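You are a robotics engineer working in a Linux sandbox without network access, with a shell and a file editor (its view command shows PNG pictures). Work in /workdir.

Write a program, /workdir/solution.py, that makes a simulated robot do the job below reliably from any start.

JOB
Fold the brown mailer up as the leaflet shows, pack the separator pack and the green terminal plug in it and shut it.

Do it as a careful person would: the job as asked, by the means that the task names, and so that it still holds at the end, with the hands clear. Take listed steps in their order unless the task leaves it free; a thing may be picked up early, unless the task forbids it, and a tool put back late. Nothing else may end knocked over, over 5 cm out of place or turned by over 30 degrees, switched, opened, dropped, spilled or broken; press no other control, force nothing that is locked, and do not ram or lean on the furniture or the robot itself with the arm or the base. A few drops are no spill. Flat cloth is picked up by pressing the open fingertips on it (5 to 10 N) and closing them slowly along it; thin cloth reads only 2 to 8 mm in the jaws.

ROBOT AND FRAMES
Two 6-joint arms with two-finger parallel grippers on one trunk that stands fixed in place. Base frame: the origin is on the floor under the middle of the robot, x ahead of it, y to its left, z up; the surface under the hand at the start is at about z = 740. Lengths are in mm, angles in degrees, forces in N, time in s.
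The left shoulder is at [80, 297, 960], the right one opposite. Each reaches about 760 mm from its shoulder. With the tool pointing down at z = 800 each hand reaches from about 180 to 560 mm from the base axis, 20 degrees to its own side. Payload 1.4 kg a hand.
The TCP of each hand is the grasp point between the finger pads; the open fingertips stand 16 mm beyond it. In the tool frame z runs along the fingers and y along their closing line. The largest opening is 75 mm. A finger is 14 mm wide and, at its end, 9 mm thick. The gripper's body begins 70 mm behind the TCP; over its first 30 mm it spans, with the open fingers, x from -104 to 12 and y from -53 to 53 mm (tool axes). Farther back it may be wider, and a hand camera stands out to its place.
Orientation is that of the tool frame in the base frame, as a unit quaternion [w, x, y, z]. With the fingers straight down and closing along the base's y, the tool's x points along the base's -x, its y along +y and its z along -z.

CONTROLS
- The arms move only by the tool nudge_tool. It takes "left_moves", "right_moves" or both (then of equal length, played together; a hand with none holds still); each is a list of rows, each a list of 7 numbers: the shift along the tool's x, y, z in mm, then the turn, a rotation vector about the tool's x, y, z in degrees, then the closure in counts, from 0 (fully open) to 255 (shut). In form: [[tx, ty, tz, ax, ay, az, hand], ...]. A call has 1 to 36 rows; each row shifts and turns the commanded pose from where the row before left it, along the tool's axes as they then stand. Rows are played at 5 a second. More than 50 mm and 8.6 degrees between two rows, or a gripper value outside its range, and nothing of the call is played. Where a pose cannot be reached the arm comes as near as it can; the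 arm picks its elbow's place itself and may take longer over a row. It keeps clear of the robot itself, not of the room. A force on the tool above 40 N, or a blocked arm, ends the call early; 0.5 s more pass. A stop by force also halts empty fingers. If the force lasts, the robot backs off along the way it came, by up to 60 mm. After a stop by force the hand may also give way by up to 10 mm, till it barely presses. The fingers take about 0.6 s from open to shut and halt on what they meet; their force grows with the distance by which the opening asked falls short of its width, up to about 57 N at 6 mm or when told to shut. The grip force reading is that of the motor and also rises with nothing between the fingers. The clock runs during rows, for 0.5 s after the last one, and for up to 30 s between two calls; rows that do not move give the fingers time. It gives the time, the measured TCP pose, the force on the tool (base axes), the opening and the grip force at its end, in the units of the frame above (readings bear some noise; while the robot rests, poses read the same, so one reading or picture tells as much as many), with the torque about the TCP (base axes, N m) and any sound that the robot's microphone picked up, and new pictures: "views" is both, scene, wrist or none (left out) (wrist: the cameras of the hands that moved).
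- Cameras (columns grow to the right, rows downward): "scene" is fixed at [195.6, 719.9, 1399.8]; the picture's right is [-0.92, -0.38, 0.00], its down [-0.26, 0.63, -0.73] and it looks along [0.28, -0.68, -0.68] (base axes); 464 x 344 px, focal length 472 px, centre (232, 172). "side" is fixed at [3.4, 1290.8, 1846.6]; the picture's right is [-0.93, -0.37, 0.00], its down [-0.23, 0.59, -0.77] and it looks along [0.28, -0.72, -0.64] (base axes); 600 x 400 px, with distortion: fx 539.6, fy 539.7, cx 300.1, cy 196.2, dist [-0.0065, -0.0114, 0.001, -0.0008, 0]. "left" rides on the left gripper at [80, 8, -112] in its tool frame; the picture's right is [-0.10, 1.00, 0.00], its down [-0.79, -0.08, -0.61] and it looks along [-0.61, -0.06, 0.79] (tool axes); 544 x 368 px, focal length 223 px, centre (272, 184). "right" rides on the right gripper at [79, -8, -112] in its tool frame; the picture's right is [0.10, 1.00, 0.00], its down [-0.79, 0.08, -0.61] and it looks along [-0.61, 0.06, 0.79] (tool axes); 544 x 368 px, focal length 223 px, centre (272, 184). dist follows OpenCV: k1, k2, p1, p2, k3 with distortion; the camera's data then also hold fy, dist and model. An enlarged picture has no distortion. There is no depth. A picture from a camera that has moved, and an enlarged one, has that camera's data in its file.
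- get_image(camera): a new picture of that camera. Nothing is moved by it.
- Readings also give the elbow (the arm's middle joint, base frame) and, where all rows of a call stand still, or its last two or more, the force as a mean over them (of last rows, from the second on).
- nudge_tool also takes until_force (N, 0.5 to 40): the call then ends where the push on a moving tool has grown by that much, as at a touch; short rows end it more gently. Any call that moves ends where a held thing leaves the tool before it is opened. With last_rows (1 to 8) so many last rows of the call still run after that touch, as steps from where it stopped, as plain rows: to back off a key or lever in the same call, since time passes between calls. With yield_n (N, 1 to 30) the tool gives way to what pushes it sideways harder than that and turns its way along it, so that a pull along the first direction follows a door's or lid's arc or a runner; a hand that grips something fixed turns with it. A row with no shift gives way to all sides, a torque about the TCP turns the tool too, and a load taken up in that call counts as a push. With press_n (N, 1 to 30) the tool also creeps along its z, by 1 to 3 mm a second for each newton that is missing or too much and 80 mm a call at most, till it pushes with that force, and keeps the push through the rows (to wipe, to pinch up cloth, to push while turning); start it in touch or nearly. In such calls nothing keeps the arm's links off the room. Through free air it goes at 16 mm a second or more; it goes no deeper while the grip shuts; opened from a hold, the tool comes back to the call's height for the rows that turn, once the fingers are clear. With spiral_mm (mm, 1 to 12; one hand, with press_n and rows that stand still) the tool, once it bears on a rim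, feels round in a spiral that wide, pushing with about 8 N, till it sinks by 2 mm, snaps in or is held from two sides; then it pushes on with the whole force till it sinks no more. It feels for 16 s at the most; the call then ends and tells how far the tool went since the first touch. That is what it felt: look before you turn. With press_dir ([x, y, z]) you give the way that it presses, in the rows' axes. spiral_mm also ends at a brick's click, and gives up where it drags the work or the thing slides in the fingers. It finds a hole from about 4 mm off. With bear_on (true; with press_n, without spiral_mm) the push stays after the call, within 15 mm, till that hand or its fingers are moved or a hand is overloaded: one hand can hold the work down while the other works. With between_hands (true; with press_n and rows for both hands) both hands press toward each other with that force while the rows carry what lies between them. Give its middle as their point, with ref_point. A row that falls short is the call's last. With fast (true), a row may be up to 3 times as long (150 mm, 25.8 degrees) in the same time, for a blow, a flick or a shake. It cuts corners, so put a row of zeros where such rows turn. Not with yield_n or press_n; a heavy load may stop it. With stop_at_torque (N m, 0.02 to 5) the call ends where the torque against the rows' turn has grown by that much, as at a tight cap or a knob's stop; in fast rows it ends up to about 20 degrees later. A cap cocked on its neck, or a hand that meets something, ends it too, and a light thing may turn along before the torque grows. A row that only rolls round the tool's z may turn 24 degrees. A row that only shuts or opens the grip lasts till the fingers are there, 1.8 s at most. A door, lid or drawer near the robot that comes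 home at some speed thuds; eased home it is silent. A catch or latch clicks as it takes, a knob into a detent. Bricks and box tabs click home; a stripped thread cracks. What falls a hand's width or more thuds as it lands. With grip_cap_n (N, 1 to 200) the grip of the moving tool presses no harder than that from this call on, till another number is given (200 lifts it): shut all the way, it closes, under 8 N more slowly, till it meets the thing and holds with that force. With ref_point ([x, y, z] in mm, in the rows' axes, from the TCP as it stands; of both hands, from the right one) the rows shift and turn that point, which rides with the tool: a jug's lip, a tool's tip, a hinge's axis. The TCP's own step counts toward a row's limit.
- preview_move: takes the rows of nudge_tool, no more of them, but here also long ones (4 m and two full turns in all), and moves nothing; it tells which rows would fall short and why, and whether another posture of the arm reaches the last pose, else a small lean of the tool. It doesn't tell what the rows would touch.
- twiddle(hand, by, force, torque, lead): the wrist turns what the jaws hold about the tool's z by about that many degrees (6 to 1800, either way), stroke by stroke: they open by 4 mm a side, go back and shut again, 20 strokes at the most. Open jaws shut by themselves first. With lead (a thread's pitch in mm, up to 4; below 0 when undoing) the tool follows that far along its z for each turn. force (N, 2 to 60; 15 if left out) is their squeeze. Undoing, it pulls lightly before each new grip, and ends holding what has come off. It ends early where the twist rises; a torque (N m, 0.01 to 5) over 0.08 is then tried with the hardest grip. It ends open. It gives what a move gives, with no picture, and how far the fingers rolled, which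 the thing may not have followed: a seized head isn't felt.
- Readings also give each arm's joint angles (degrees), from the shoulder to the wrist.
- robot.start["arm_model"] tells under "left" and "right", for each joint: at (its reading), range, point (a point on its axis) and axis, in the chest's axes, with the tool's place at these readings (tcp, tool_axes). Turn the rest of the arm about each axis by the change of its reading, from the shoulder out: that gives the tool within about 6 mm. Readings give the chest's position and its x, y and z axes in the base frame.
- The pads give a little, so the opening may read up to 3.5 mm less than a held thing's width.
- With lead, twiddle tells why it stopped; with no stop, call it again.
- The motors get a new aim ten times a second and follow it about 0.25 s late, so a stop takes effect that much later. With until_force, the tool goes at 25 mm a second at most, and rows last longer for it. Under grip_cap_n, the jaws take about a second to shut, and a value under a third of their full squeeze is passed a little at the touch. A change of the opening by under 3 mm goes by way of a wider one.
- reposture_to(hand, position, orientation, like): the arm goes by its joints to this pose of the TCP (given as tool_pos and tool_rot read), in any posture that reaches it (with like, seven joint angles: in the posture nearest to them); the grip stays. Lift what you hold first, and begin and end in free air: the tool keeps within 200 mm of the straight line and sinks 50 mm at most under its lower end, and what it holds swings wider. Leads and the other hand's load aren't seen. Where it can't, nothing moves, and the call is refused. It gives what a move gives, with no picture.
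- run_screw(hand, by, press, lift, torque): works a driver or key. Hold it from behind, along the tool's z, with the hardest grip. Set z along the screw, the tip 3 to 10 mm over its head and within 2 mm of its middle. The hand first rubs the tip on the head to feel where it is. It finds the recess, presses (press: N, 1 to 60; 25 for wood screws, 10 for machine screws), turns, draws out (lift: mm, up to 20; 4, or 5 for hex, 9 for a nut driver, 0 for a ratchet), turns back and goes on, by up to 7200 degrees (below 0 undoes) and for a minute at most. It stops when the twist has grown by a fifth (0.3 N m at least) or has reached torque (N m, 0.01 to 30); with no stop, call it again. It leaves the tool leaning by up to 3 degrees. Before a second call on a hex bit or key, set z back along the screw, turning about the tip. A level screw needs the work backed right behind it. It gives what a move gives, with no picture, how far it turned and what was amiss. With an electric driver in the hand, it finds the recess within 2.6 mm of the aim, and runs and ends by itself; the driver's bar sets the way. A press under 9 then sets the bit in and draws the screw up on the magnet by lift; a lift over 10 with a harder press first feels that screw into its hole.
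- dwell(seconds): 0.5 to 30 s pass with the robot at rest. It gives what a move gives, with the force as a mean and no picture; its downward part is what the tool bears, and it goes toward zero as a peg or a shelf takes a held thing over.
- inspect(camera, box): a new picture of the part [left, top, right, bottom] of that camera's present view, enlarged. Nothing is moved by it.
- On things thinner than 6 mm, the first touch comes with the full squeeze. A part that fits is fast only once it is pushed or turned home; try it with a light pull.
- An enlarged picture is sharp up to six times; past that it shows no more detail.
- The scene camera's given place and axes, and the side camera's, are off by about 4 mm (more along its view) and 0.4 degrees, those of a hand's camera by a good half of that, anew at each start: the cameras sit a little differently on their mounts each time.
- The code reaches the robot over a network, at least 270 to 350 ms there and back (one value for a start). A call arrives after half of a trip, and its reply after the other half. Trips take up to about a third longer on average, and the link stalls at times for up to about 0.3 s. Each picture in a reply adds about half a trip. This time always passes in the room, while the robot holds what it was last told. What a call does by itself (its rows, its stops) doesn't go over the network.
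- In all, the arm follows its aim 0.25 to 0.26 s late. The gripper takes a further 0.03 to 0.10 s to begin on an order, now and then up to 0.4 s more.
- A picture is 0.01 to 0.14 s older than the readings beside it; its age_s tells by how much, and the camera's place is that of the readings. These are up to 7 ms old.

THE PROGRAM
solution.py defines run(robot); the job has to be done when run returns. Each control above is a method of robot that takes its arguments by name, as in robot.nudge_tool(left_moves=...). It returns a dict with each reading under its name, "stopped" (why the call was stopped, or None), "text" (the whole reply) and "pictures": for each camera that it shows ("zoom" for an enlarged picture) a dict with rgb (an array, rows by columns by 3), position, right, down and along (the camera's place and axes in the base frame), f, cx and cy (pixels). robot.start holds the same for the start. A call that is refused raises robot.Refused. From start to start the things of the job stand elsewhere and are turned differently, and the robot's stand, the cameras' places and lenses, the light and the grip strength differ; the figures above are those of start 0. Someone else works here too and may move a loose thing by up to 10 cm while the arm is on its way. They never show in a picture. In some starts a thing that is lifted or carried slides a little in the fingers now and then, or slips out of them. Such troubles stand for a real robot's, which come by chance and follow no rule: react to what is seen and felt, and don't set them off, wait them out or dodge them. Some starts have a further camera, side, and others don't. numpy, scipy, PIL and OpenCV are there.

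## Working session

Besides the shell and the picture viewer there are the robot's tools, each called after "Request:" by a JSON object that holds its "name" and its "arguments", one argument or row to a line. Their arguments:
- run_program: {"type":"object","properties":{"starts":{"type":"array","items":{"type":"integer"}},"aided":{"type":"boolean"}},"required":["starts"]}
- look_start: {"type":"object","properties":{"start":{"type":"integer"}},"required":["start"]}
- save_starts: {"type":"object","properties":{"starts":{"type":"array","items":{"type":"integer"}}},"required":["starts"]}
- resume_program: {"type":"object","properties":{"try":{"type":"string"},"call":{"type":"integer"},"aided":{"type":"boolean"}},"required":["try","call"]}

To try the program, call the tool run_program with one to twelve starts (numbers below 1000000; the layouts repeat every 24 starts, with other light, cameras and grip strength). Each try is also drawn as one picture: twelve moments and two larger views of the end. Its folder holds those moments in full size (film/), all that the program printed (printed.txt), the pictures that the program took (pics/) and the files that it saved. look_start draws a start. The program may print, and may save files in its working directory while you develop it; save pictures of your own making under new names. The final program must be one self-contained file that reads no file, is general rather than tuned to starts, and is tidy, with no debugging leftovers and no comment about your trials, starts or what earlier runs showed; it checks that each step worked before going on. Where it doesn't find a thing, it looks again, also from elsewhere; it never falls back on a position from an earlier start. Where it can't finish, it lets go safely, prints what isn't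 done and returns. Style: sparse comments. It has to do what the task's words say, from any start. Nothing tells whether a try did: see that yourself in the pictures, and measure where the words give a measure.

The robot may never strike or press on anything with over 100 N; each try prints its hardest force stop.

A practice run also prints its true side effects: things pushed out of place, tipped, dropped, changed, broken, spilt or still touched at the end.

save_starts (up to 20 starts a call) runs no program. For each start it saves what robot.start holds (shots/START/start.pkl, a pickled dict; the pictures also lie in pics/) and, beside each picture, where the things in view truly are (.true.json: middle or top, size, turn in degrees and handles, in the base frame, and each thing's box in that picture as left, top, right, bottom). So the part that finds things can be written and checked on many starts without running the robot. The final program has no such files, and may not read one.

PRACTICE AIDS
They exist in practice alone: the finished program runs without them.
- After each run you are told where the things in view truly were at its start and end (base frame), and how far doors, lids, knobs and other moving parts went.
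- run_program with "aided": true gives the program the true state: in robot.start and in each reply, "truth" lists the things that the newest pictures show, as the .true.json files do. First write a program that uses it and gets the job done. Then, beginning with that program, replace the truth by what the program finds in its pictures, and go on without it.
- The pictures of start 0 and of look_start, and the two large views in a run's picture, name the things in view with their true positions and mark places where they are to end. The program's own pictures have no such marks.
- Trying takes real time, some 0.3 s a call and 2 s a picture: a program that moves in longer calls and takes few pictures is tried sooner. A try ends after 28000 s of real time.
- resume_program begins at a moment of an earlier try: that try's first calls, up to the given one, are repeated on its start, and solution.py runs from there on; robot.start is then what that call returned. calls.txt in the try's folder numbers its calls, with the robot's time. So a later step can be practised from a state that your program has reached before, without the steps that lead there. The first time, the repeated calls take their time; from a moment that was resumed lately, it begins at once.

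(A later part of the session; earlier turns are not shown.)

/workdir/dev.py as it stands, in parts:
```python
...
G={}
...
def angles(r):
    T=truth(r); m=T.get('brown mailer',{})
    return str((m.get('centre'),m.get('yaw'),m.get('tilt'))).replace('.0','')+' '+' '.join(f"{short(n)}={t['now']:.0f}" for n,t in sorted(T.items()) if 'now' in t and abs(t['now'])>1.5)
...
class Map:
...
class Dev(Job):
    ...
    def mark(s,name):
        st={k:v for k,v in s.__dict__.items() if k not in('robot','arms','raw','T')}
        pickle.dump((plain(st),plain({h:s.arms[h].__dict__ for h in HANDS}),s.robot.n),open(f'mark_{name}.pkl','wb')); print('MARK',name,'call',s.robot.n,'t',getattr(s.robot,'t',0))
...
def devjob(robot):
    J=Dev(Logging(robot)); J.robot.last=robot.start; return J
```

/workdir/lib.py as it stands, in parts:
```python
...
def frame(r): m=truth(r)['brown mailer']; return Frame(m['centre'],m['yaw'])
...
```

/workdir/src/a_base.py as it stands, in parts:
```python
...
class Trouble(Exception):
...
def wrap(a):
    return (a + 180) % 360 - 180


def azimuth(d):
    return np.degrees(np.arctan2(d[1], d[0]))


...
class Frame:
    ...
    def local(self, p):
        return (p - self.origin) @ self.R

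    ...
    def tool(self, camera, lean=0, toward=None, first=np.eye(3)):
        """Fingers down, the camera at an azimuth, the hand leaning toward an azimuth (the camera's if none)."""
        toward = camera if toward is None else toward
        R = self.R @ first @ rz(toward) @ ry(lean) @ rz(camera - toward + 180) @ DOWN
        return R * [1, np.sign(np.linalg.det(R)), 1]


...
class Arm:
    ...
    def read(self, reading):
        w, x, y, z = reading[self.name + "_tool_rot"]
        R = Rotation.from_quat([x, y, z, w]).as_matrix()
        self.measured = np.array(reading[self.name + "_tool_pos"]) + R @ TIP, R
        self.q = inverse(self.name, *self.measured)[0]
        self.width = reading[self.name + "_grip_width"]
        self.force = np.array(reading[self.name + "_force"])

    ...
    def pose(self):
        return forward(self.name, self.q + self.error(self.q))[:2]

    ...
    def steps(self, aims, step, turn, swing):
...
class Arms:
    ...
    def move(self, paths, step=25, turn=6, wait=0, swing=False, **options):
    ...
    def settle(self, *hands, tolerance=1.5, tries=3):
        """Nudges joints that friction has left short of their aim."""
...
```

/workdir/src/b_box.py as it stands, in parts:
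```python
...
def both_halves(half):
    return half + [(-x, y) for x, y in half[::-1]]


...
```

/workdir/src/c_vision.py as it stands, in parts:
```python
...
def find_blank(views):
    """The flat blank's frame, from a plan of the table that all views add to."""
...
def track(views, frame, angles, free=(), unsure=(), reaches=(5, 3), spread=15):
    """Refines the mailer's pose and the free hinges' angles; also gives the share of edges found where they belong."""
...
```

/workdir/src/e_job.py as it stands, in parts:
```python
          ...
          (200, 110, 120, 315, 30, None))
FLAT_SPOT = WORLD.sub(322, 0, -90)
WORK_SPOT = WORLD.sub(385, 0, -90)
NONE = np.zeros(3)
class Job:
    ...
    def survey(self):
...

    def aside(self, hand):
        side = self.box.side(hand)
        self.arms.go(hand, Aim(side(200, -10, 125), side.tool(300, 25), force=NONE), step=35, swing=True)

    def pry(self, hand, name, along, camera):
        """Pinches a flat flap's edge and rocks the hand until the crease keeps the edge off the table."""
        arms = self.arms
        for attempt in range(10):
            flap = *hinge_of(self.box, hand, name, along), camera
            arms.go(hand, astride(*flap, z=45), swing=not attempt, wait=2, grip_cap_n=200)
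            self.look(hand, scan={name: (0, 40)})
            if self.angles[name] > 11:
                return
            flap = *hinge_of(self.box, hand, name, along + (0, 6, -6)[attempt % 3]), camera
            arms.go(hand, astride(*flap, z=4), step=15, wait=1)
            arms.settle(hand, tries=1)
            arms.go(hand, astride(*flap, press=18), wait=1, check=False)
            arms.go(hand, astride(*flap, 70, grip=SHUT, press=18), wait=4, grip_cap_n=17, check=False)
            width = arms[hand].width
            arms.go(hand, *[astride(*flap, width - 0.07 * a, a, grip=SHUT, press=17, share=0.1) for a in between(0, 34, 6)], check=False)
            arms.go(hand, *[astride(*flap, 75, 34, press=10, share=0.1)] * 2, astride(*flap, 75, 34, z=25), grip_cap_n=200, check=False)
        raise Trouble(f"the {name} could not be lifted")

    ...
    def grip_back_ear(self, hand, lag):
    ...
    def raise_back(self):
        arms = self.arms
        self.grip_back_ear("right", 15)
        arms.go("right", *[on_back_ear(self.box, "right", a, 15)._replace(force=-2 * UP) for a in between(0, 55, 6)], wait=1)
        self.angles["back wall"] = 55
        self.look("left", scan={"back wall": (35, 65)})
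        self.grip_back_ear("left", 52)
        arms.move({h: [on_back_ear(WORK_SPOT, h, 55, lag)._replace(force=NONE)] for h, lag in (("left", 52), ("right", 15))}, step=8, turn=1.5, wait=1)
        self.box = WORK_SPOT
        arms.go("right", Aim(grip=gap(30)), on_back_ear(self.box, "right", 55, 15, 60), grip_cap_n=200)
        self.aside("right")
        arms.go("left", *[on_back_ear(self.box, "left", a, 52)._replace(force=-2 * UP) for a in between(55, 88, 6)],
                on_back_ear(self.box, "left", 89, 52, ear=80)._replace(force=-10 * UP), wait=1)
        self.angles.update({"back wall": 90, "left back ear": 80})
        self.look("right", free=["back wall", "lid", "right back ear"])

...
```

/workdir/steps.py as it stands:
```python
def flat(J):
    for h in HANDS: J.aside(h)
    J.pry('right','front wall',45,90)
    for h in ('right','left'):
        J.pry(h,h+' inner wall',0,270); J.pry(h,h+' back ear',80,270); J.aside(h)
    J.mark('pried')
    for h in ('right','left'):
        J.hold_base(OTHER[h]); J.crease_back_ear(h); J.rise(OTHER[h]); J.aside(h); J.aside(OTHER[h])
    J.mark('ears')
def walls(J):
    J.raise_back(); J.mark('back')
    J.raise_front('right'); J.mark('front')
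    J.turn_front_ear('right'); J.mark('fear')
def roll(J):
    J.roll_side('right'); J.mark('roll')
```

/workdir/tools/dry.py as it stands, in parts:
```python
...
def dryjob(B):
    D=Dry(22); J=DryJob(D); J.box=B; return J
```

```bash
cd /workdir && cat dev.py tools/dry.py tools/clear.py tools/last.sh tools/mont.py /tmp/t.py solution.py
```

```text
import sys,pickle,glob,numpy as np
np.set_printoptions(precision=1,suppress=True,linewidth=220)
G={}
for f in sorted(glob.glob('/workdir/src/*.py')): exec(compile(open(f).read(),f,'exec'),globals())
def truth(r): return {t['name'].replace('brown mailer ',''):t for t in r.get('truth',[])}
def short(n): return ''.join(w[0] for w in n.split())
def angles(r):
    T=truth(r); m=T.get('brown mailer',{})
    return str((m.get('centre'),m.get('yaw'),m.get('tilt'))).replace('.0','')+' '+' '.join(f"{short(n)}={t['now']:.0f}" for n,t in sorted(T.items()) if 'now' in t and abs(t['now'])>1.5)
def tframe(r): m=truth(r)['brown mailer']; return Frame([*m['centre'][:2],740],rz(m['yaw']))
def oldcal(A):
    for h in HANDS:
        x=pickle.load(open(f'/workdir/cal22_{h}.pkl','rb')); e=np.array([x[:6],x[12:18],x[24:30]]); e[0,0]-=e[2,0]*np.radians(20); A[h].recalibrate(e,x[6:12])
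def sync(A,h,up=0):
    p,R=A[h].measured; p=p+[0,0,up]; q=Rotation.from_matrix(R).as_quat()
    A.take(A.robot.reposture_to(hand=h,position=list(map(float,p-R@TIP)),orientation=list(map(float,np.roll(q,1))),like=list(A.reply[h+'_joint angles'])))
    A[h].resync(); A[h].command=(p,R)
def show(A,h,F,tag=''):
    p,R=A[h].pose(); a=A[h].aim
    print(tag,h[0],'p',F.local(p),'e',(p-a.p)@F.R,'dR',unrot(R@a.R.T)@F.R,'F',A[h].force@F.R,'w',A[h].width,angles(A.reply))
def proj(pic,P):
    d=np.asarray(P,float)-pic['position']; z=d@pic['along']
    return np.stack([d@pic['right']/z*pic['f']+pic['cx'],d@pic['down']/z*pic['f']+pic['cy']],-1)
def zoom(A,P,r,cam='scene',tag='',start=22):
    pic=pickle.load(open(f'/workdir/shots/{start}/start.pkl','rb'))['pictures'][cam]
    c=proj(pic,P); k=r*pic['f']/((np.array(P)-pic['position'])@pic['along']); H,W=pic['rgb'].shape[:2]
    kx=k*W/H; x=np.clip(c[0],kx,W-kx); y=np.clip(c[1],k,H-k)
    r=A.robot.inspect(camera=cam,box=[int(max(0,x-kx)),int(max(0,y-k)),int(min(W,x+kx)),int(min(H,y+k))])
    print('  Z',tag,angles(r)); return r
class Counting:
    def __init__(s,r): s._r=r; s.n=0; s.t=0; s.last={}; s.start=r.start; s.Refused=r.Refused
    def __getattr__(s,k):
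        f=getattr(s._r,k)
        def g(**a): s.n+=1; return f(**a)
        return g
def heights(r): return ' '.join(f"{short(n)}:{t['handles'][0][2]-741:.0f}" for n,t in sorted(truth(r).items()) if 'handles' in t)
def begin(robot,ups=(0,0)):
    robot=Counting(robot); A=Arms(robot); oldcal(A)
    for h,u in zip(HANDS,ups): sync(A,h,u)
    return robot,A
def see(A,cam='scene'):
    r=A.robot.get_image(camera=cam); return r
class Map:
    def __init__(s,B,r): s.T=tframe(r); s.B=B
    def __call__(s,r):
        F=tframe(r); return Frame(s.B(*s.T.local(F.origin)),s.B.R@s.T.R.T@F.R)
import os,time
class Logging(Counting):
    def __getattr__(s,k):
        f=getattr(s._r,k)
        def g(**a):
            s.n+=1; r=f(**a)
            if 'truth' in r: s.last=r
            if 'time_s' in r: s.t=r['time_s']
            for l in r.get('text','').splitlines():
                if any(w in l.lower() for w in ('sound','heard','click','thud')): print('   SOUND',s.n,l[:100])
            return r
        return g
def est(J): return ' '.join(f"{short(n)}={a:.0f}" for n,a in sorted(J.angles.items()) if abs(a)>1.5)
class Dev(Job):
    M=None; saved=0
    def views(s,*hands):
        V=[]; s.raw=[]; s.T={}
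        for h in hands:
            r=s.robot.get_image(camera=h); V.append(View(r['pictures'][h],s.arms[h])); s.T.update(truth(r))
            s.raw.append((r['pictures'][h],V[-1].camera.origin,V[-1].camera.R))
        return V
    def look(s,*hands,**k):
        before=(s.box.origin,s.box.R,dict(s.angles)); out=Job.look(s,*hands,**k); r={'truth':list(s.T.values())}; e=''
        if s.M and 'brown mailer' in s.T: F=s.M(r); e=f"err{F.local(s.box.origin)[:2]} {wrap(azimuth(s.box.R[:,0])-azimuth(F.R[:,0])):.1f}"
        s.saved+=1; pickle.dump((s.raw,before,k,(s.box.origin,s.box.R,dict(s.angles)),s.T),open(f'look{s.saved:03d}.pkl','wb'))
        print(f'L{s.saved}',''.join(h[0] for h in hands),out and f'{out[0]} {out[1]:.2f}',e,'|',' '.join(f"{short(n)}={s.angles.get(n,0):.0f}" for n in [*k.get('scan',()),*k.get('free',())]),'|',angles(r)); return out
    def note(s,*a): print('  ',*a,angles(s.robot.last),'w',*[round(s.arms[h].width,1) for h in HANDS])
    def mark(s,name):
        st={k:v for k,v in s.__dict__.items() if k not in('robot','arms','raw','T')}
        pickle.dump((plain(st),plain({h:s.arms[h].__dict__ for h in HANDS}),s.robot.n),open(f'mark_{name}.pkl','wb')); print('MARK',name,'call',s.robot.n,'t',getattr(s.robot,'t',0))
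    def restore(s,run,name):
        st,arms,n=pickle.load(open(f'/workdir/runs/{run}/mark_{name}.pkl','rb')); s.__dict__.update(unplain(st)); s.robot.n=n
        for h in HANDS:
            s.arms[h].__dict__.update(unplain(arms[h]))
            if h+'_tool_pos' in s.robot.start: s.arms[h].read(s.robot.start)
def plain(x):
    if isinstance(x,Frame): return ('F!',x.origin,x.R)
    if isinstance(x,Aim): return ('A!',tuple(x))
    if isinstance(x,Map): return ('M!',plain(x.T),plain(x.B))
    if isinstance(x,dict): return {k:plain(v) for k,v in x.items()}
    return x
def unplain(x):
    if isinstance(x,dict): return {k:unplain(v) for k,v in x.items()}
    if isinstance(x,tuple) and len(x) and isinstance(x[0],str):
        if x[0]=='F!': return Frame(*x[1:])
        if x[0]=='A!': return Aim(*x[1])
        if x[0]=='M!': m=Map.__new__(Map); m.T,m.B=unplain(x[1]),unplain(x[2]); return m
    return x
def devjob(robot):
    J=Dev(Logging(robot)); J.robot.last=robot.start; return J
exec(open('/workdir/tools/clear.py').read())
class Dry:
    """kinematic stand-in: follows commands exactly; reports bar / hand-hand / table closeness"""
    class Refused(Exception): pass
    def __init__(s,start=22,verbose=True):
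        s.start=pickle.load(open(f'/workdir/shots/{start}/start.pkl','rb')); s.state={}; s.t=0; s.verbose=verbose; s.hook=None; s.n=0; s.min_width=0
        for h in HANDS: a=Arm(h,s.start); s.state[h]=[a.measured[0]-a.measured[1]@TIP,a.measured[1],0]
    def reply(s):
        r={'stopped':None,'text':'','pictures':{},'time_s':s.t}
        for h,(p,R,g) in s.state.items():
            r[h+'_tool_pos']=p; r[h+'_tool_rot']=np.roll(Rotation.from_matrix(R).as_quat(),1); r[h+'_grip_width']=max(75*(1-g/255),s.min_width); r[h+'_force']=[0,0,0]; r[h+'_joint angles']=[0]*7
        return r
    def preview_move(s,**k): s.t+=.35; return {'text':''}
    def dwell(s,seconds): s.t+=seconds; return s.reply()
    def nudge_tool(s,**k):
        n=max(len(k.get(h+'_moves',[])) for h in HANDS); s.t+=n*.2+.85; bad={}; s.n+=1
        for i in range(n):
            for h in HANDS:
                if h+'_moves' in k:
                    r=k[h+'_moves'][i]; p,R,_=s.state[h]; s.state[h]=[p+R@r[:3],R@rot(r[3:6]),r[6]]
            if i%3==0 or i==n-1:
                aims={h:Aim(p+R@TIP,R,g) for h,(p,R,g) in s.state.items()}; C={h:cloud(h,a) for h,a in aims.items()}
                for h,(X,L) in C.items():
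                    low=X[:,2]<872
                    if low.any() and X[low,0].min()<180: bad[h[0]+'BAR']=min(bad.get(h[0]+'BAR',999),X[low,0].min())
                    nt=~np.char.startswith(L,'f0')
                    if X[nt,2].min()<748: bad[h[0]+'table']=min(bad.get(h[0]+'table',999),X[nt,2].min()-740)
                    m=inverse(h,aims[h].p,aims[h].R)[1]
                    if m<8: bad[h[0]+'margin']=min(bad.get(h[0]+'margin',99),m)
                    if s.hook: s.hook(h,X,L,bad)
                if np.linalg.norm(aims['left'].p-aims['right'].p)<330:
                    g=HM.gap((C['left'][0][::3],C['left'][1][::3]),(C['right'][0][::3],C['right'][1][::3]))
                    if g[0]<30: key=f'gap {g[1]}-{g[2]}'; bad[key]=min(bad.get(key,99),g[0])
        if bad and s.verbose:
            import traceback; st=[f'{f.name}:{f.lineno}' for f in traceback.extract_stack()[:-1] if f.name not in('play','move','go','g','<module>')]
            print('DRY',st[-2:],{k:round(v) for k,v in bad.items()})
        return s.reply()
exec(open('/workdir/steps.py').read())
class DryJob(Job):
    def look(s,*h,scan={},free=()):
        for n,(lo,hi) in scan.items(): s.angles[n]=s.angles.get(n,-5)+10 if hi<50 else 55 if hi<70 else 86
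        return 200,.9
    def mark(s,n): print('MARK',n,round(s.robot.t))
def dryjob(B):
    D=Dry(22); J=DryJob(D); J.box=B; return J
import sys; sys.path.insert(0,'/workdir')
import hand as HM
exec(open('/workdir/dev.py').read())
from scipy.spatial import cKDTree
def panel_dist(X,F,outline):
    L=F.local(X); P=np.array(outline,float); a=P; b=np.roll(P,-1,0); d=b-a
    t=np.clip(((L[:,None,:2]-a)*d).sum(2)/(d*d).sum(1),0,1); e=np.linalg.norm(L[:,None,:2]-a-t[...,None]*d,axis=2).min(1)
    y=L[:,1:2]; ins=(((a[:,1]>y)!=(b[:,1]>y))&(L[:,:1]<a[:,0]+(y-a[:,1])*d[:,0]/np.where(d[:,1]==0,1e-9,d[:,1]))).sum(1)%2==1
    return np.hypot(np.where(ins,0,e),L[:,2])
def cloud(h,aim):
    w=round(75*(1-(aim.grip if aim.grip is not None else 255)/255)/3)*3
    return HM.cloud(h,aim.p-aim.R@TIP,aim.R,w)
def clear(aims,B,ang,tag='',lim=14):
    Fs=unfold(B,ang); C={h:cloud(h,a) for h,a in aims.items()}; out=[]
    for h,a in aims.items():
        q,m=inverse(h,a.p,a.R); X,L=C[h]; s=f'{h[0]} m{m:.0f} q{q.round().astype(int).tolist()}'
        low=X[:,2]<872
        if low.any() and X[low,0].min()<190: s+=f' BAR{X[low,0].min():.0f}'
        nt=~np.char.startswith(L,'f0'); i=np.argmin(X[nt,2])
        if X[nt,2][i]<752: s+=f' table:{X[nt,2][i]-740:.0f}{L[nt][i]}'
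        for n,p in PANELS.items():
            d=panel_dist(X,Fs[n],p.outline); i=np.argmin(d)
            if d[i]<lim: s+=f' {short(n)}:{d[i]:.0f}{L[i]}'
        out.append(s)
    if len(C)==2: g=HM.gap(C['left'],C['right']); out.append(f'gap {g[0]:.0f} {g[1]} {g[2]}')
    print(tag,' | '.join(out))
def draw(aims,B,ang,sc=1.3):
    Fs=unfold(B,ang); ims=[]
    for ax in ((0,1),(0,2),(1,2)):
        im=np.full((440,520,3),255,np.uint8); c=np.array([260,260 if ax[1]==1 else 420])
        f=lambda X:(B.local(np.array(X))[:,ax]*[sc,-sc]+c).round().astype(np.int32)
        for h,a in aims.items():
            for p in f(cloud(h,a)[0]): cv2.circle(im,tuple(map(int,p)),0,(90,90,200) if h=='left' else (90,170,90))
        for n,p in PANELS.items(): cv2.polylines(im,[f([Fs[n](x,y,0) for x,y in p.outline])],True,(160,80,0),1,cv2.LINE_AA)
        ims.append(im)
    return np.hstack(ims)
def save(*ims):
    cv2.imwrite('/workdir/view/a.png',np.vstack(ims)[...,::-1])
def both(**k): return {f'{h} {n.replace("_"," ")}':v for n,v in k.items() for h in HANDS}
#!/bin/bash
# montage of the last run's pictures: last.sh cols scale [skip] [count]
cd /workdir; d=${D:-$(ls -d runs/*|tail -1)}; python3 tools/mont.py view/a.png ${1:-4} ${2:-1} $(ls $d/pics/*.png | grep -v /000_ | tail -n +${3:-1} | head -${4:-16}); date +%T
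import sys,glob,numpy as np,cv2
from PIL import Image
# mont.py out cols scale files...
out,cols,sc=sys.argv[1],int(sys.argv[2]),float(sys.argv[3]); fs=sys.argv[4:]
W,H=int(464*sc),int(344*sc); ims=[]
for f in fs:
    im=np.array(Image.open(f).convert('RGB').resize((W,H),Image.LANCZOS))
    cv2.putText(im,f.split('/')[-1][:-4],(4,14),0,0.5,(255,0,0),1); ims.append(im)
while len(ims)%cols: ims.append(ims[0]*0)
Image.fromarray(np.vstack([np.hstack(ims[i:i+cols]) for i in range(0,len(ims),cols)])).save(out)
exec(open('/workdir/tools/dry.py').read())
for B in (FLAT_SPOT,WORLD.sub(354,-58,-99)):
    J=dryjob(B); flat(J); walls(J); roll(J)
exec(open('/workdir/dev.py').read())
def run(robot):
    robot=Counting(robot); J=Job(robot); A=J.arms
    n=J.survey(); M=Map(J.box,robot.start); print(n,J.box.origin-M.T.origin,wrap(azimuth(J.box.R[:,0])-azimuth(M.T.R[:,0])))
    for h in HANDS: print(A[h].errors.ravel(),A[h].camera_error)
    B=J.box; rng=np.random.default_rng(int(abs(A['left'].errors[0,0])*1e6)); log=[]
    A.move({h:[Aim(B.side(h)(170,0,60),B.side(h).tool(270,20))] for h in HANDS},swing=True,views='both')
    for i in range(56):
        h=HANDS[i%2]; lean,cap,press,share,speed=[rng.choice(k) for k in ((0,10,20,30),(3,5,8,16),(8,16,26),(.15,.4,.65),(2,5.5))]
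        name=h+' inner wall'; a0=truth(A.reply)[name]['now']; B=M(A.reply)
        S=Span(A,h,B.side(h).sub(150.6,0),58.2,270,lean)
        A.go(h,S.above(4),step=15,wait=1,grip_cap_n=200,check=False); A.settle(h,tries=1)
        A.go(h,S.aim(1,75,OPEN,press,share),wait=1,check=False)
        A.go(h,S.aim(1,72,SHUT,press,share),wait=5,grip_cap_n=float(cap),check=False); w=S.width=A[h].width; aims=[]
        for S.rocked in np.linspace(-1.5,9.5,int(11/speed)+1)[1:]: aims.append(S.aim(1,w,SHUT,press,.1))
        A.go(h,*aims,check=False); a=truth(A.reply)[name]['now']+truth(A.reply)[h+' wall top']['now']; w2=A[h].width
        A.go(h,S.aim(1,75,OPEN,5,.1),S.aim(1,75,OPEN,5,.1),S.aim(1,75,OPEN,5,.1),S.above(12),grip_cap_n=200,check=False)
        log.append((i%2,lean,cap,press,share,speed,a0,w,a,w2))
    pickle.dump(np.array(log),open('flick.pkl','wb')); print(angles(A.reply))
```

View /workdir/start0/pics/000_scene.png

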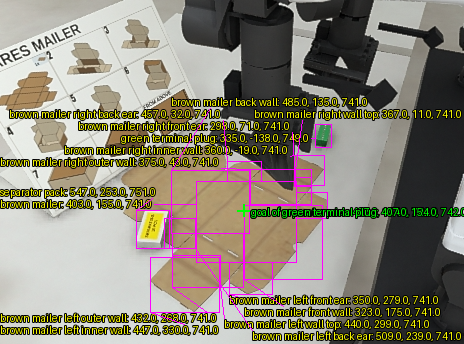

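```bash
cd /workdir && cat > /tmp/t.py <<'E'
exec(open('/workdir/tools/dry.py').read())
for B in (WORLD.sub(330,0,-90),WORLD.sub(354,-58,-99)):
    print('---')
    try:
        J=dryjob(B); J.robot.min_width=66; flat(J); J.robot.min_width=0; walls(J); roll(J)
    except Trouble as e: print('TROUBLE',e)
E
python3 /tmp/t.py 2>&1 | cut -c1-170 | uniq | head -90; python3 - <<'E'
import json,glob
for s in (22,12,3,19,1,4,6,8,10,13,14,17):
    T={}
    for f in glob.glob(f'/workdir/shots/{s}/pics/*.true.json')+glob.glob(f'/workdir/shots/{s}/*.true.json'):
        d=json.load(open(f)); 
        for t in (d if isinstance(d,list) else d.get('things',d)): T[t['name']]=t
    print(s,[(n[:6],T[n].get('centre'),T[n].get('yaw')) for n in ('brown mailer','separator pack','green terminal plug') if n in T])
E
```

```text
---
DRY ['flat:3', 'pry:55'] {'rBAR': 176}
DRY ['flat:3', 'pry:57'] {'rBAR': 157, 'rtable': -3}
DRY ['flat:3', 'pry:58'] {'rBAR': 177, 'rtable': 0}
DRY ['flat:3', 'pry:60'] {'rBAR': 178, 'rtable': -6}
DRY ['flat:3', 'pry:61'] {'rtable': -15}
DRY ['flat:3', 'pry:50'] {'rBAR': 180}
DRY ['flat:5', 'pry:57'] {'rBAR': 167, 'rtable': 2}
DRY ['flat:5', 'pry:58'] {'rBAR': 167, 'rtable': 3}
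DRY ['flat:5', 'pry:60'] {'rBAR': 168, 'rtable': 0}
DRY ['flat:5', 'pry:61'] {'rtable': -10}
DRY ['flat:5', 'pry:57'] {'rtable': -17}
DRY ['flat:5', 'pry:58'] {'rtable': -15}
DRY ['flat:5', 'pry:60'] {'rtable': -19}
DRY ['flat:5', 'pry:61'] {'rtable': -25}
DRY ['flat:5', 'pry:57'] {'lBAR': 167, 'ltable': 2}
DRY ['flat:5', 'pry:58'] {'lBAR': 167, 'ltable': 3}
DRY ['flat:5', 'pry:60'] {'lBAR': 168, 'ltable': 0}
DRY ['flat:5', 'pry:61'] {'ltable': -10}
DRY ['flat:5', 'pry:57'] {'ltable': -17}
DRY ['flat:5', 'pry:58'] {'ltable': -15}
DRY ['flat:5', 'pry:60'] {'ltable': -19}
DRY ['flat:5', 'pry:61'] {'ltable': -25}
MARK pried 99
DRY ['flat:8', 'hold_base:67'] {'ltable': -8}
DRY ['flat:8', 'crease_back_ear:75'] {'ltable': -8}
DRY ['flat:8', 'crease_back_ear:76'] {'ltable': -8}
DRY ['flat:8', 'crease_back_ear:77'] {'ltable': -8}
DRY ['flat:8', 'crease_back_ear:78'] {'ltable': -8}
DRY ['flat:8', 'rise:70'] {'ltable': 1}
DRY ['flat:8', 'hold_base:67'] {'rtable': -8}
DRY ['flat:8', 'crease_back_ear:75'] {'rtable': -8}
DRY ['flat:8', 'crease_back_ear:76'] {'rtable': -8}
DRY ['flat:8', 'crease_back_ear:77'] {'rtable': -8}
DRY ['flat:8', 'crease_back_ear:78'] {'rtable': -8}
DRY ['flat:8', 'rise:70'] {'rtable': 1}
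MARK ears 162
TROUBLE the right hand cannot reach [428. -89. 824.]
---
DRY ['flat:3', 'pry:57'] {'rBAR': 168, 'rtable': 1}
DRY ['flat:3', 'pry:58'] {'rtable': 3}
DRY ['flat:3', 'pry:60'] {'rtable': -3}
DRY ['flat:3', 'pry:61'] {'rtable': -12}
DRY ['flat:5', 'pry:57'] {'rBAR': 161, 'rtable': 5}
DRY ['flat:5', 'pry:58'] {'rBAR': 161, 'rtable': 6}
DRY ['flat:5', 'pry:60'] {'rBAR': 162, 'rtable': 3}
DRY ['flat:5', 'pry:61'] {'rtable': -7}
DRY ['flat:5', 'pry:57'] {'rtable': -13}
DRY ['flat:5', 'pry:58'] {'rtable': -10}
DRY ['flat:5', 'pry:60'] {'rtable': -14}
DRY ['flat:5', 'pry:61'] {'rtable': -21}
DRY ['flat:5', 'pry:57'] {'ltable': -10}
DRY ['flat:5', 'pry:58'] {'ltable': -8}
DRY ['flat:5', 'pry:60'] {'ltable': -10}
DRY ['flat:5', 'pry:61'] {'ltable': -18}
DRY ['flat:5', 'pry:57'] {'ltable': -32}
DRY ['flat:5', 'pry:58'] {'ltable': -30}
TROUBLE the left hand cannot reach [447.  15. 760.]
22 [('brown ', [365.0, -53.0, 741.0], -98.0), ('separa', [488.0, 231.0, 749.0], 111.0), ('green ', [605.0, -225.0, 749.0], -74.0)]
12 [('brown ', [404.0, -66.0, 741.0], -88.0), ('separa', [494.0, 114.0, 749.0], -82.0), ('green ', [329.0, -353.0, 749.0], 175.0)]
3 [('brown ', [353.0, -88.0, 741.0], -74.0), ('separa', [385.0, 239.0, 749.0], -57.0), ('green ', [540.0, -348.0, 749.0], -56.0)]
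19 [('brown ', [278.0, -4.0, 741.0], -104.0), ('separa', [525.0, 357.0, 749.0], -48.0), ('green ', [595.0, -185.0, 749.0], -51.0)]
1 [('brown ', [434.0, -81.0, 741.0], -86.0), ('separa', [439.0, 273.0, 749.0], 173.0), ('green ', [620.0, -382.0, 749.0], 138.0)]
4 [('brown ', [442.0, -9.0, 741.0], -110.0), ('separa', [488.0, 365.0, 749.0], -32.0), ('green ', [474.0, -227.0, 749.0], 5.0)]
6 [('brown ', [440.0, -86.0, 741.0], -84.0), ('separa', [561.0, 171.0, 749.0], -100.0), ('green ', [341.0, -320.0, 749.0], -149.0)]
8 [('brown ', [408.0, -68.0, 741.0], -111.0), ('separa', [403.0, 297.0, 749.0], -116.0), ('green ', [478.0, -288.0, 749.0], 170.0)]
10 [('brown ', [431.0, 133.0, 741.0], -126.0), ('separa', [579.0, 369.0, 749.0], 26.0), ('green ', [475.0, -260.0, 749.0], 25.0)]
13 [('brown ', [311.0, 144.0, 741.0], -92.0), ('separa', [467.0, 443.0, 749.0], -107.0), ('green ', [278.0, -158.0, 749.0], 115.0)]
14 [('brown ', [349.0, 155.0, 741.0], -113.0), ('separa', [586.0, 332.0, 749.0], 3.0), ('green ', [217.0, -340.0, 749.0], -12.0)]
17 [('brown ', [427.0, 86.0, 741.0], -104.0), ('separa', [342.0, 308.0, 749.0], -118.0), ('green ', [618.0, -188.0, 749.0], -70.0)]
```

```bash
cd /workdir && cat > src/c_wpush.py <<'E'

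# ---------------------------------------------------------------- sliding the flat blank

FRICTION_CENTRE, FRICTION_RADIUS = 70j, 140.0
BLANK_HULL = np.array([complex(x, y) for x, y in both_halves([(133, -113), (211, -50), (211, 50), (130, 195), (65, 272)])])
Shove = namedtuple("Shove", "place out shifts turns")


def make_shoves():
    """Strokes of a fingertip in a corner of the blank, and how the blank follows; points are complex numbers."""
    shoves = []
    for s in (1, -1):
        for x, y, out, cone in ((138.5, -60, -45, 56), (138.5, 60, 45, 56), (79.5, 220, 50, 50), (215, 0, 0, 24),
                                (50, -119, -90, 24), (190, -56, -90, 24), (190, 56, 90, 24), (135.5, 177, 0, 20)):
            place, away = complex(s * x, y), complex(s * cos(out), sin(out))
            for off in np.linspace(-cone, cone, 1 + 2 * round(cone / 14)):
                push, arm = -away * np.exp(1j * np.radians(off)), place - FRICTION_CENTRE
                spin = (arm.conjugate() * push).imag / FRICTION_RADIUS ** 2 + 1e-9
                pole = FRICTION_CENTRE + 1j * push / spin
                for length in (8, 15, 25, 40, 60, 85, 120, 170):
                    turns = np.exp(1j * np.linspace(0, 1, 7) * np.sign(spin) * length / abs(place - pole))
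                    if length < 100 or cone > 40:
                        shoves.append(Shove(place, away, pole * (1 - turns), turns))
    return shoves


SHOVES = make_shoves()


def planar(frame):
    return complex(*frame.origin[:2]), complex(*frame.R[:2, 0])


def reach_cost(hand, points):
    r = np.abs(points - complex(*FOOT[hand][:2]))
    return np.where((points.real > 240) & (r > 220) & (r < 570), np.maximum(r - 400, 0) / 15, np.inf).max(-1)


def plan_shove(box, goal, keep_off=(), beam=40):
    """The first of a few strokes that bring the blank nearest to the goal, and the hand for it."""
    places, shifts, turns = (np.array([getattr(s, k) for s in SHOVES]) for k in ("place", "shifts", "turns"))
    shifts, turns = shifts[:, ::3], turns[:, ::3]
    effort = 14 + np.abs(shifts[:, -1] + (turns[:, -1] - 1) * places) / 25
    (at, heading), (goal_at, goal_heading) = planar(box), planar(goal)
    far = max((at + heading * BLANK_HULL).real.max(), goal_at.real + 280) + 3
    at, heading, spent, first, best = np.array([at]), np.array([heading]), np.zeros(1), None, (np.inf, None, None)
    for _ in range(5):
        ats, headings = at[:, None, None] + heading[:, None, None] * shifts, heading[:, None, None] * turns
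        reach = np.array([reach_cost(h, ats + headings * places[:, None]) for h in HANDS])
        hull = ats[..., 1:, None] + headings[..., 1:, None] * BLANK_HULL
        centre = ats[..., -1] + headings[..., -1] * FRICTION_CENTRE
        cost = spent[:, None] + effort + reach.min(0) + 3 * np.maximum(hull.real.max((-1, -2)) - far, 0) + np.maximum(340 - centre.real, 0)
        for thing in keep_off:
            cost += np.maximum(90 - np.abs(hull - thing).min((-1, -2)), 0)
        miss = np.hypot(np.abs(centre - goal_at - goal_heading * FRICTION_CENTRE), 170 * np.angle(headings[..., -1] / goal_heading))
        i, j = np.unravel_index(np.argsort((cost + 1.5 * miss).ravel())[:beam], cost.shape)
        first = [(SHOVES[b], HANDS[reach[:, a, b].argmin()]) if first is None else first[a] for a, b in zip(i, j)]
        at, heading, spent = ats[i, j, -1], headings[i, j, -1], cost[i, j]
        score = spent + 4 * miss[i, j]
        if score.min() < best[0]:
            best = score.min(), *first[score.argmin()]
    return best[1:]


def reaching(hand, p, camera=0, least=0):
    """Fingers down at a point, the camera outward, the hand leaning toward its shoulder as far as it must."""
    side = WORLD.sub(0, 0, -90).side(hand)
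    way = (FOOT[hand] - p) @ side.R
    return side.tool(camera, np.clip((np.hypot(*way[:2]) - 450) / 3.2, least, 50), azimuth(way))
E
cat > /tmp/p.py <<'E'
exec(open('/workdir/dev.py').read())
import time
rng=np.random.default_rng(0)
for s in range(24):
    T={}
    import json
    for f in glob.glob(f'/workdir/shots/{s}/pics/*.true.json')+glob.glob(f'/workdir/shots/{s}/*.true.json'):
        d=json.load(open(f))
        for t in (d if isinstance(d,list) else d.get('things',d)): T[t['name']]=t
    m=T['brown mailer']; B=WORLD.sub(*m['centre'][:2],m['yaw']); G=WORLD.sub(325,0,-90); out=[]; t0=time.time()
    for k in range(14):
        e=G.local(B.origin); a=wrap(azimuth(B.R[:,0])+90)
        if abs(e[0])<12 and abs(e[1])<7 and abs(a)<4: break
        sh,h=plan_shove(B,G)
        th=np.angle(sh.turns[-1]); L=abs(sh.shifts[-1]+(sh.turns[-1]-1)*sh.place)
        tip=sh.shifts[-1]+sh.turns[-1]*sh.place-sh.out*0+complex(*rng.normal(0,2,2)); th+=rng.normal(0,.15)*L/200
        o=tip-np.exp(1j*th)*sh.place
        B=B.sub(o.real,o.imag,np.degrees(th)); out.append(f'{h[0]}({sh.place.real:.0f},{sh.place.imag:.0f}){L:.0f}')
    print(s,m['centre'][:2],m['yaw'],k,f'{(time.time()-t0)/max(k,1):.2f}',' '.join(out))
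E
python3 /tmp/p.py
```

```text
0 [403.0, 155.0] -104.0 2 0.16 l(-138,60)169 r(190,56)85
1 [434.0, -81.0] -86.0 3 0.08 r(138,60)168 l(-138,60)168 l(-190,-56)25
2 [412.0, -16.0] 70.0 8 0.09 l(138,60)119 r(-138,-60)168 l(138,60)119 l(-80,220)168 r(138,-60)168 l(-136,177)85 l(-138,-60)15 r(138,-60)25
3 [353.0, -88.0] -74.0 5 0.10 r(138,60)85 r(138,-60)40 l(-136,177)25 l(-190,-56)25 r(138,60)15
4 [442.0, -9.0] -110.0 4 0.08 l(-138,60)167 r(138,60)85 l(-138,60)8 l(-138,60)15
5 [318.0, -19.0] 23.0 6 0.09 l(80,220)168 l(-80,220)168 r(138,-60)168 l(-136,177)60 l(-136,177)85 r(138,-60)85
6 [440.0, -86.0] -84.0 4 0.09 r(138,60)85 r(80,220)120 r(138,-60)60 l(-215,0)15
7 [469.0, -5.0] 144.0 6 0.09 l(138,-60)168 r(-138,60)167 r(80,220)169 l(-138,-60)85 r(136,177)60 l(-138,60)40
8 [408.0, -68.0] -111.0 2 0.11 r(80,220)120 r(138,60)25
9 [478.0, 61.0] 149.0 6 0.11 l(138,-60)168 r(-138,60)167 r(136,177)85 l(-138,-60)119 r(136,177)60 l(-138,-60)40
10 [431.0, 133.0] -126.0 2 0.10 l(-138,60)168 l(-215,0)40
11 [427.0, -28.0] -70.0 4 0.09 r(138,60)168 l(-215,0)60 l(-138,60)85 r(138,-60)15
12 [404.0, -66.0] -88.0 2 0.10 r(138,60)119 l(-138,60)119
13 [311.0, 144.0] -92.0 3 0.11 l(-138,60)40 l(-138,60)120 r(190,-56)25
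14 [349.0, 155.0] -113.0 3 0.11 l(-215,0)85 l(-138,-60)85 l(-138,60)15
15 [376.0, 51.0] -115.0 2 0.11 l(-138,60)85 l(-215,0)40
16 [391.0, -41.0] -38.0 4 0.08 r(138,-60)168 l(-136,177)40 l(-136,177)60 l(-138,-60)25
17 [427.0, 86.0] -104.0 3 0.09 l(-138,60)168 r(190,56)60 l(-138,-60)25
18 [347.0, 98.0] -65.0 3 0.09 l(-136,177)85 l(-136,177)60 r(190,56)60
19 [278.0, -4.0] -104.0 5 0.08 r(138,60)60 l(-138,-60)60 r(138,60)60 l(-138,-60)40 l(-138,60)15
20 [335.0, 25.0] -115.0 4 0.08 l(-215,0)60 r(80,220)60 l(-138,60)25 l(-138,-60)8
21 [473.0, -40.0] -157.0 3 0.09 l(-138,-60)168 r(80,220)169 l(-190,56)60
22 [365.0, -53.0] -98.0 2 0.10 r(80,220)85 r(138,-60)40
23 [370.0, 41.0] -117.0 2 0.10 l(-138,-60)60 l(-190,56)85
```

```bash
cd /workdir && python3 - <<'E'
import re
s=open('src/e_job.py').read()
s=s.replace('''FLAT_SPOT = WORLD.sub(322, 0, -90)''','''FLAT_SPOT = WORLD.sub(328, 0, -90)''')
s=s.replace('''    def aside(self, hand):
        side = self.box.side(hand)
        self.arms.go(hand, Aim(side(200, -10, 125), side.tool(300, 25), force=NONE), step=35, swing=True)
''','''    def aside(self, *hands, out=200):
        sides = {h: FLAT_SPOT.side(h) for h in hands}
        self.arms.move({h: [Aim(s(out, 10, 125), s.tool(310, 20), force=NONE)] for h, s in sides.items()}, step=35, swing=True)

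    def find_flat(self, *hands):
        views = self.views(*hands)
        box, _, count, share = track(views, self.box, self.angles, reaches=(30, 20, 12, 6, 4, 3), spread=40)
        if count < 60 or share < 0.7:
            self.aside(*HANDS)
            views = self.views(*HANDS)
            box, _, count, share = track(views, find_blank(views)[0], self.angles, reaches=(14, 8, 5, 3))
        self.box = box
        return count, share

    def slide(self, goal):
        arms, used = self.arms, None
        for _ in range(20):
            off = goal.local(self.box.origin)
            if abs(off[0]) < 14 and abs(off[1]) < 7 and abs(azimuth(self.box.R[:, 0] @ goal.R)) < 4:
                return
            shove, hand = plan_shove(self.box, goal)
            if hand != used:
                self.aside(OTHER[hand], out=320)
            used, start = hand, shove.place + 11 * shove.out

            def at(place, z, force=NONE):
                p = self.box(place.real, place.imag, z)
                return Aim(p, reaching(hand, p), SHUT, force)
            arms.go(hand, at(start, 70), step=35, swing=True, wait=2)
            before = self.box
            self.find_flat(hand)
            if np.linalg.norm(self.box.origin - before.origin) > 20 or arms[hand].aim.p[2] > TABLE + 80:
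                continue
            arms.go(hand, at(start, 8), wait=1)
            arms.settle(hand, tries=1)
            path = shove.shifts + shove.turns * shove.place
            arms.go(hand, at(start, -1, -1.5 * UP), *[at(p, -1, -1.5 * UP) for p in path], step=10, wait=2)
            self.note(hand[0], np.round(shove.place), np.round(path[-1]), self.box.local(arms[hand].pose()[0]), arms[hand].force @ self.box.R)
            back = path[-1] + 5 * shove.out * shove.turns[-1]
            arms.go(hand, at(back, 8), at(back, 110), wait=2)
            self.box = self.box.sub(shove.shifts[-1].real, shove.shifts[-1].imag, np.degrees(np.angle(shove.turns[-1])))
            self.find_flat(hand)
        raise Trouble("the blank could not be slid into place")
''')
s=s.replace('self.grip_back_ear("right", 15)','self.grip_back_ear("right", 8)').replace('"right", a, 15)','"right", a, 8 + a / 8)')
open('src/e_job.py','w').write(s)
s=open('dev.py').read()
s=s.replace('''    def note(s,*a):''','''    def find_flat(s,*hands):
        b=s.box; out=Job.find_flat(s,*hands); r={'truth':list(s.T.values())}; e=''
        if s.M and 'brown mailer' in s.T: F=s.M(r); e=f"err{F.local(s.box.origin)[:2]} {wrap(azimuth(s.box.R[:,0])-azimuth(F.R[:,0])):.1f}"
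        print('F',out[0],f'{out[1]:.2f}',e,'pred',s.box.local(b.origin)[:2],f'{azimuth(b.R[:,0]@s.box.R):.0f}','at',s.box.origin[:2],f'{azimuth(s.box.R[:,0]):.0f}'); return out
    def note(s,*a):''')
s+='''
def guard(J,*stages):
    import traceback
    try:
        for f in stages: f(J)
    except (Trouble,J.robot.Refused) as e:
        print('TROUBLE',str(e)[:300],[f'{f.name}:{f.lineno}' for f in traceback.extract_tb(e.__traceback__)[1:] if f.name not in('play','move','go','g')],'call',J.robot.n,angles(J.robot.last))
    except Exception as e:
        print('BUG',repr(e)[:300],[f'{f.name}:{f.lineno}' for f in traceback.extract_tb(e.__traceback__)[1:]])
exec(open('/workdir/steps.py').read())
'''
open('dev.py','w').write(s)
s=open('steps.py').read()
s='''def start(J):
    n=J.survey(); J.M=Map(J.box,J.robot.start); print(n,J.box.origin-J.M.T.origin); J.slide(FLAT_SPOT); J.mark('slid')
'''+s.replace("    for h in HANDS: J.aside(h)\n","    J.aside(*HANDS)\n")
open('steps.py','w').write(s)
s=open('tools/dry.py').read()
s=s.replace("    def mark(s,n)","    def find_flat(s,*h): return 200,.9\n    def mark(s,n)")
s=s.replace("if X[nt,2].min()<748:","if X[nt,2].min()<748 and s.table:").replace("s.min_width=0","s.min_width=0; s.table=False")
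open('tools/dry.py','w').write(s)
E
cat > /tmp/t.py <<'E'
exec(open('/workdir/tools/dry.py').read())
for B in (WORLD.sub(354,-58,-99),WORLD.sub(412,-16,70),WORLD.sub(469,-5,144)):
    print('---')
    try:
        J=dryjob(B); J.slide(FLAT_SPOT); print(J.box.origin,J.robot.t)
    except Trouble as e: print('TROUBLE',e)
J=dryjob(FLAT_SPOT);J.robot.min_width=66; flat(J); J.robot.min_width=0; walls(J); roll(J)
E
python3 /tmp/t.py 2>&1 | cut -c1-170 | uniq | head -60
```

```text
---
[328.2   0.8 740. ] 32.90000000000001
---
[326.8  -6.  740. ] 104.49999999999997
---
[321.4  12.7 740. ] 87.85
DRY ['flat:5', 'pry:90'] {'rBAR': 178}
DRY ['flat:5', 'pry:95'] {'rBAR': 174}
DRY ['flat:5', 'pry:97'] {'rBAR': 155}
DRY ['flat:5', 'pry:98'] {'rBAR': 175}
DRY ['flat:5', 'pry:100'] {'rBAR': 176}
DRY ['flat:5', 'pry:90'] {'rBAR': 178}
DRY ['flat:7', 'pry:97'] {'rBAR': 165}
DRY ['flat:7', 'pry:98'] {'rBAR': 165}
DRY ['flat:7', 'pry:100'] {'rBAR': 166}
DRY ['flat:7', 'pry:97'] {'lBAR': 165}
DRY ['flat:7', 'pry:98'] {'lBAR': 165}
DRY ['flat:7', 'pry:100'] {'lBAR': 166}
MARK pried 96
MARK ears 158
MARK back 195
MARK front 241
MARK fear 254
MARK roll 287
```

```bash
cd /workdir && cat > /tmp/t.py <<'E'
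exec(open('/workdir/tools/dry.py').read())
for B in (WORLD.sub(340,0,-90),WORLD.sub(340,14,-86),WORLD.sub(340,-14,-94),WORLD.sub(352,0,-90)):
    print('---')
    try:
        J=dryjob(B);J.robot.min_width=66; flat(J); J.robot.min_width=0; walls(J); roll(J)
    except Trouble as e: print('TROUBLE',e)
E
python3 /tmp/t.py 2>&1 | cut -c1-170 | grep -v MARK| uniq | head -60
```

```text
---
DRY ['flat:5', 'pry:97'] {'rBAR': 166}
DRY ['flat:7', 'pry:97'] {'rBAR': 177}
DRY ['flat:7', 'pry:98'] {'rBAR': 177}
DRY ['flat:7', 'pry:100'] {'rBAR': 177}
DRY ['flat:7', 'pry:97'] {'lBAR': 177}
DRY ['flat:7', 'pry:98'] {'lBAR': 177}
DRY ['flat:7', 'pry:100'] {'lBAR': 177}
---
DRY ['flat:5', 'pry:97'] {'rBAR': 172}
DRY ['flat:7', 'pry:97'] {'lBAR': 163}
DRY ['flat:7', 'pry:98'] {'lBAR': 164}
DRY ['flat:7', 'pry:100'] {'lBAR': 164}
DRY ['raise_back:132', 'grip_back_ear:124'] {'rmargin': 7}
---
DRY ['flat:5', 'pry:97'] {'rBAR': 161}
DRY ['flat:7', 'pry:97'] {'rBAR': 163}
DRY ['flat:7', 'pry:98'] {'rBAR': 164}
DRY ['flat:7', 'pry:100'] {'rBAR': 164}
---
DRY ['flat:5', 'pry:97'] {'rBAR': 177}
```

```bash
cd /workdir && sed -i 's/FLAT_SPOT = WORLD.sub(328/FLAT_SPOT = WORLD.sub(344/; s/, check=False)/)/' src/e_job.py && cat > solution.py <<'E'
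exec(open('/workdir/dev.py').read())
def run(robot):
    J=devjob(robot); guard(J,start,flat,walls,roll)
E
```

```text
(no output)
```

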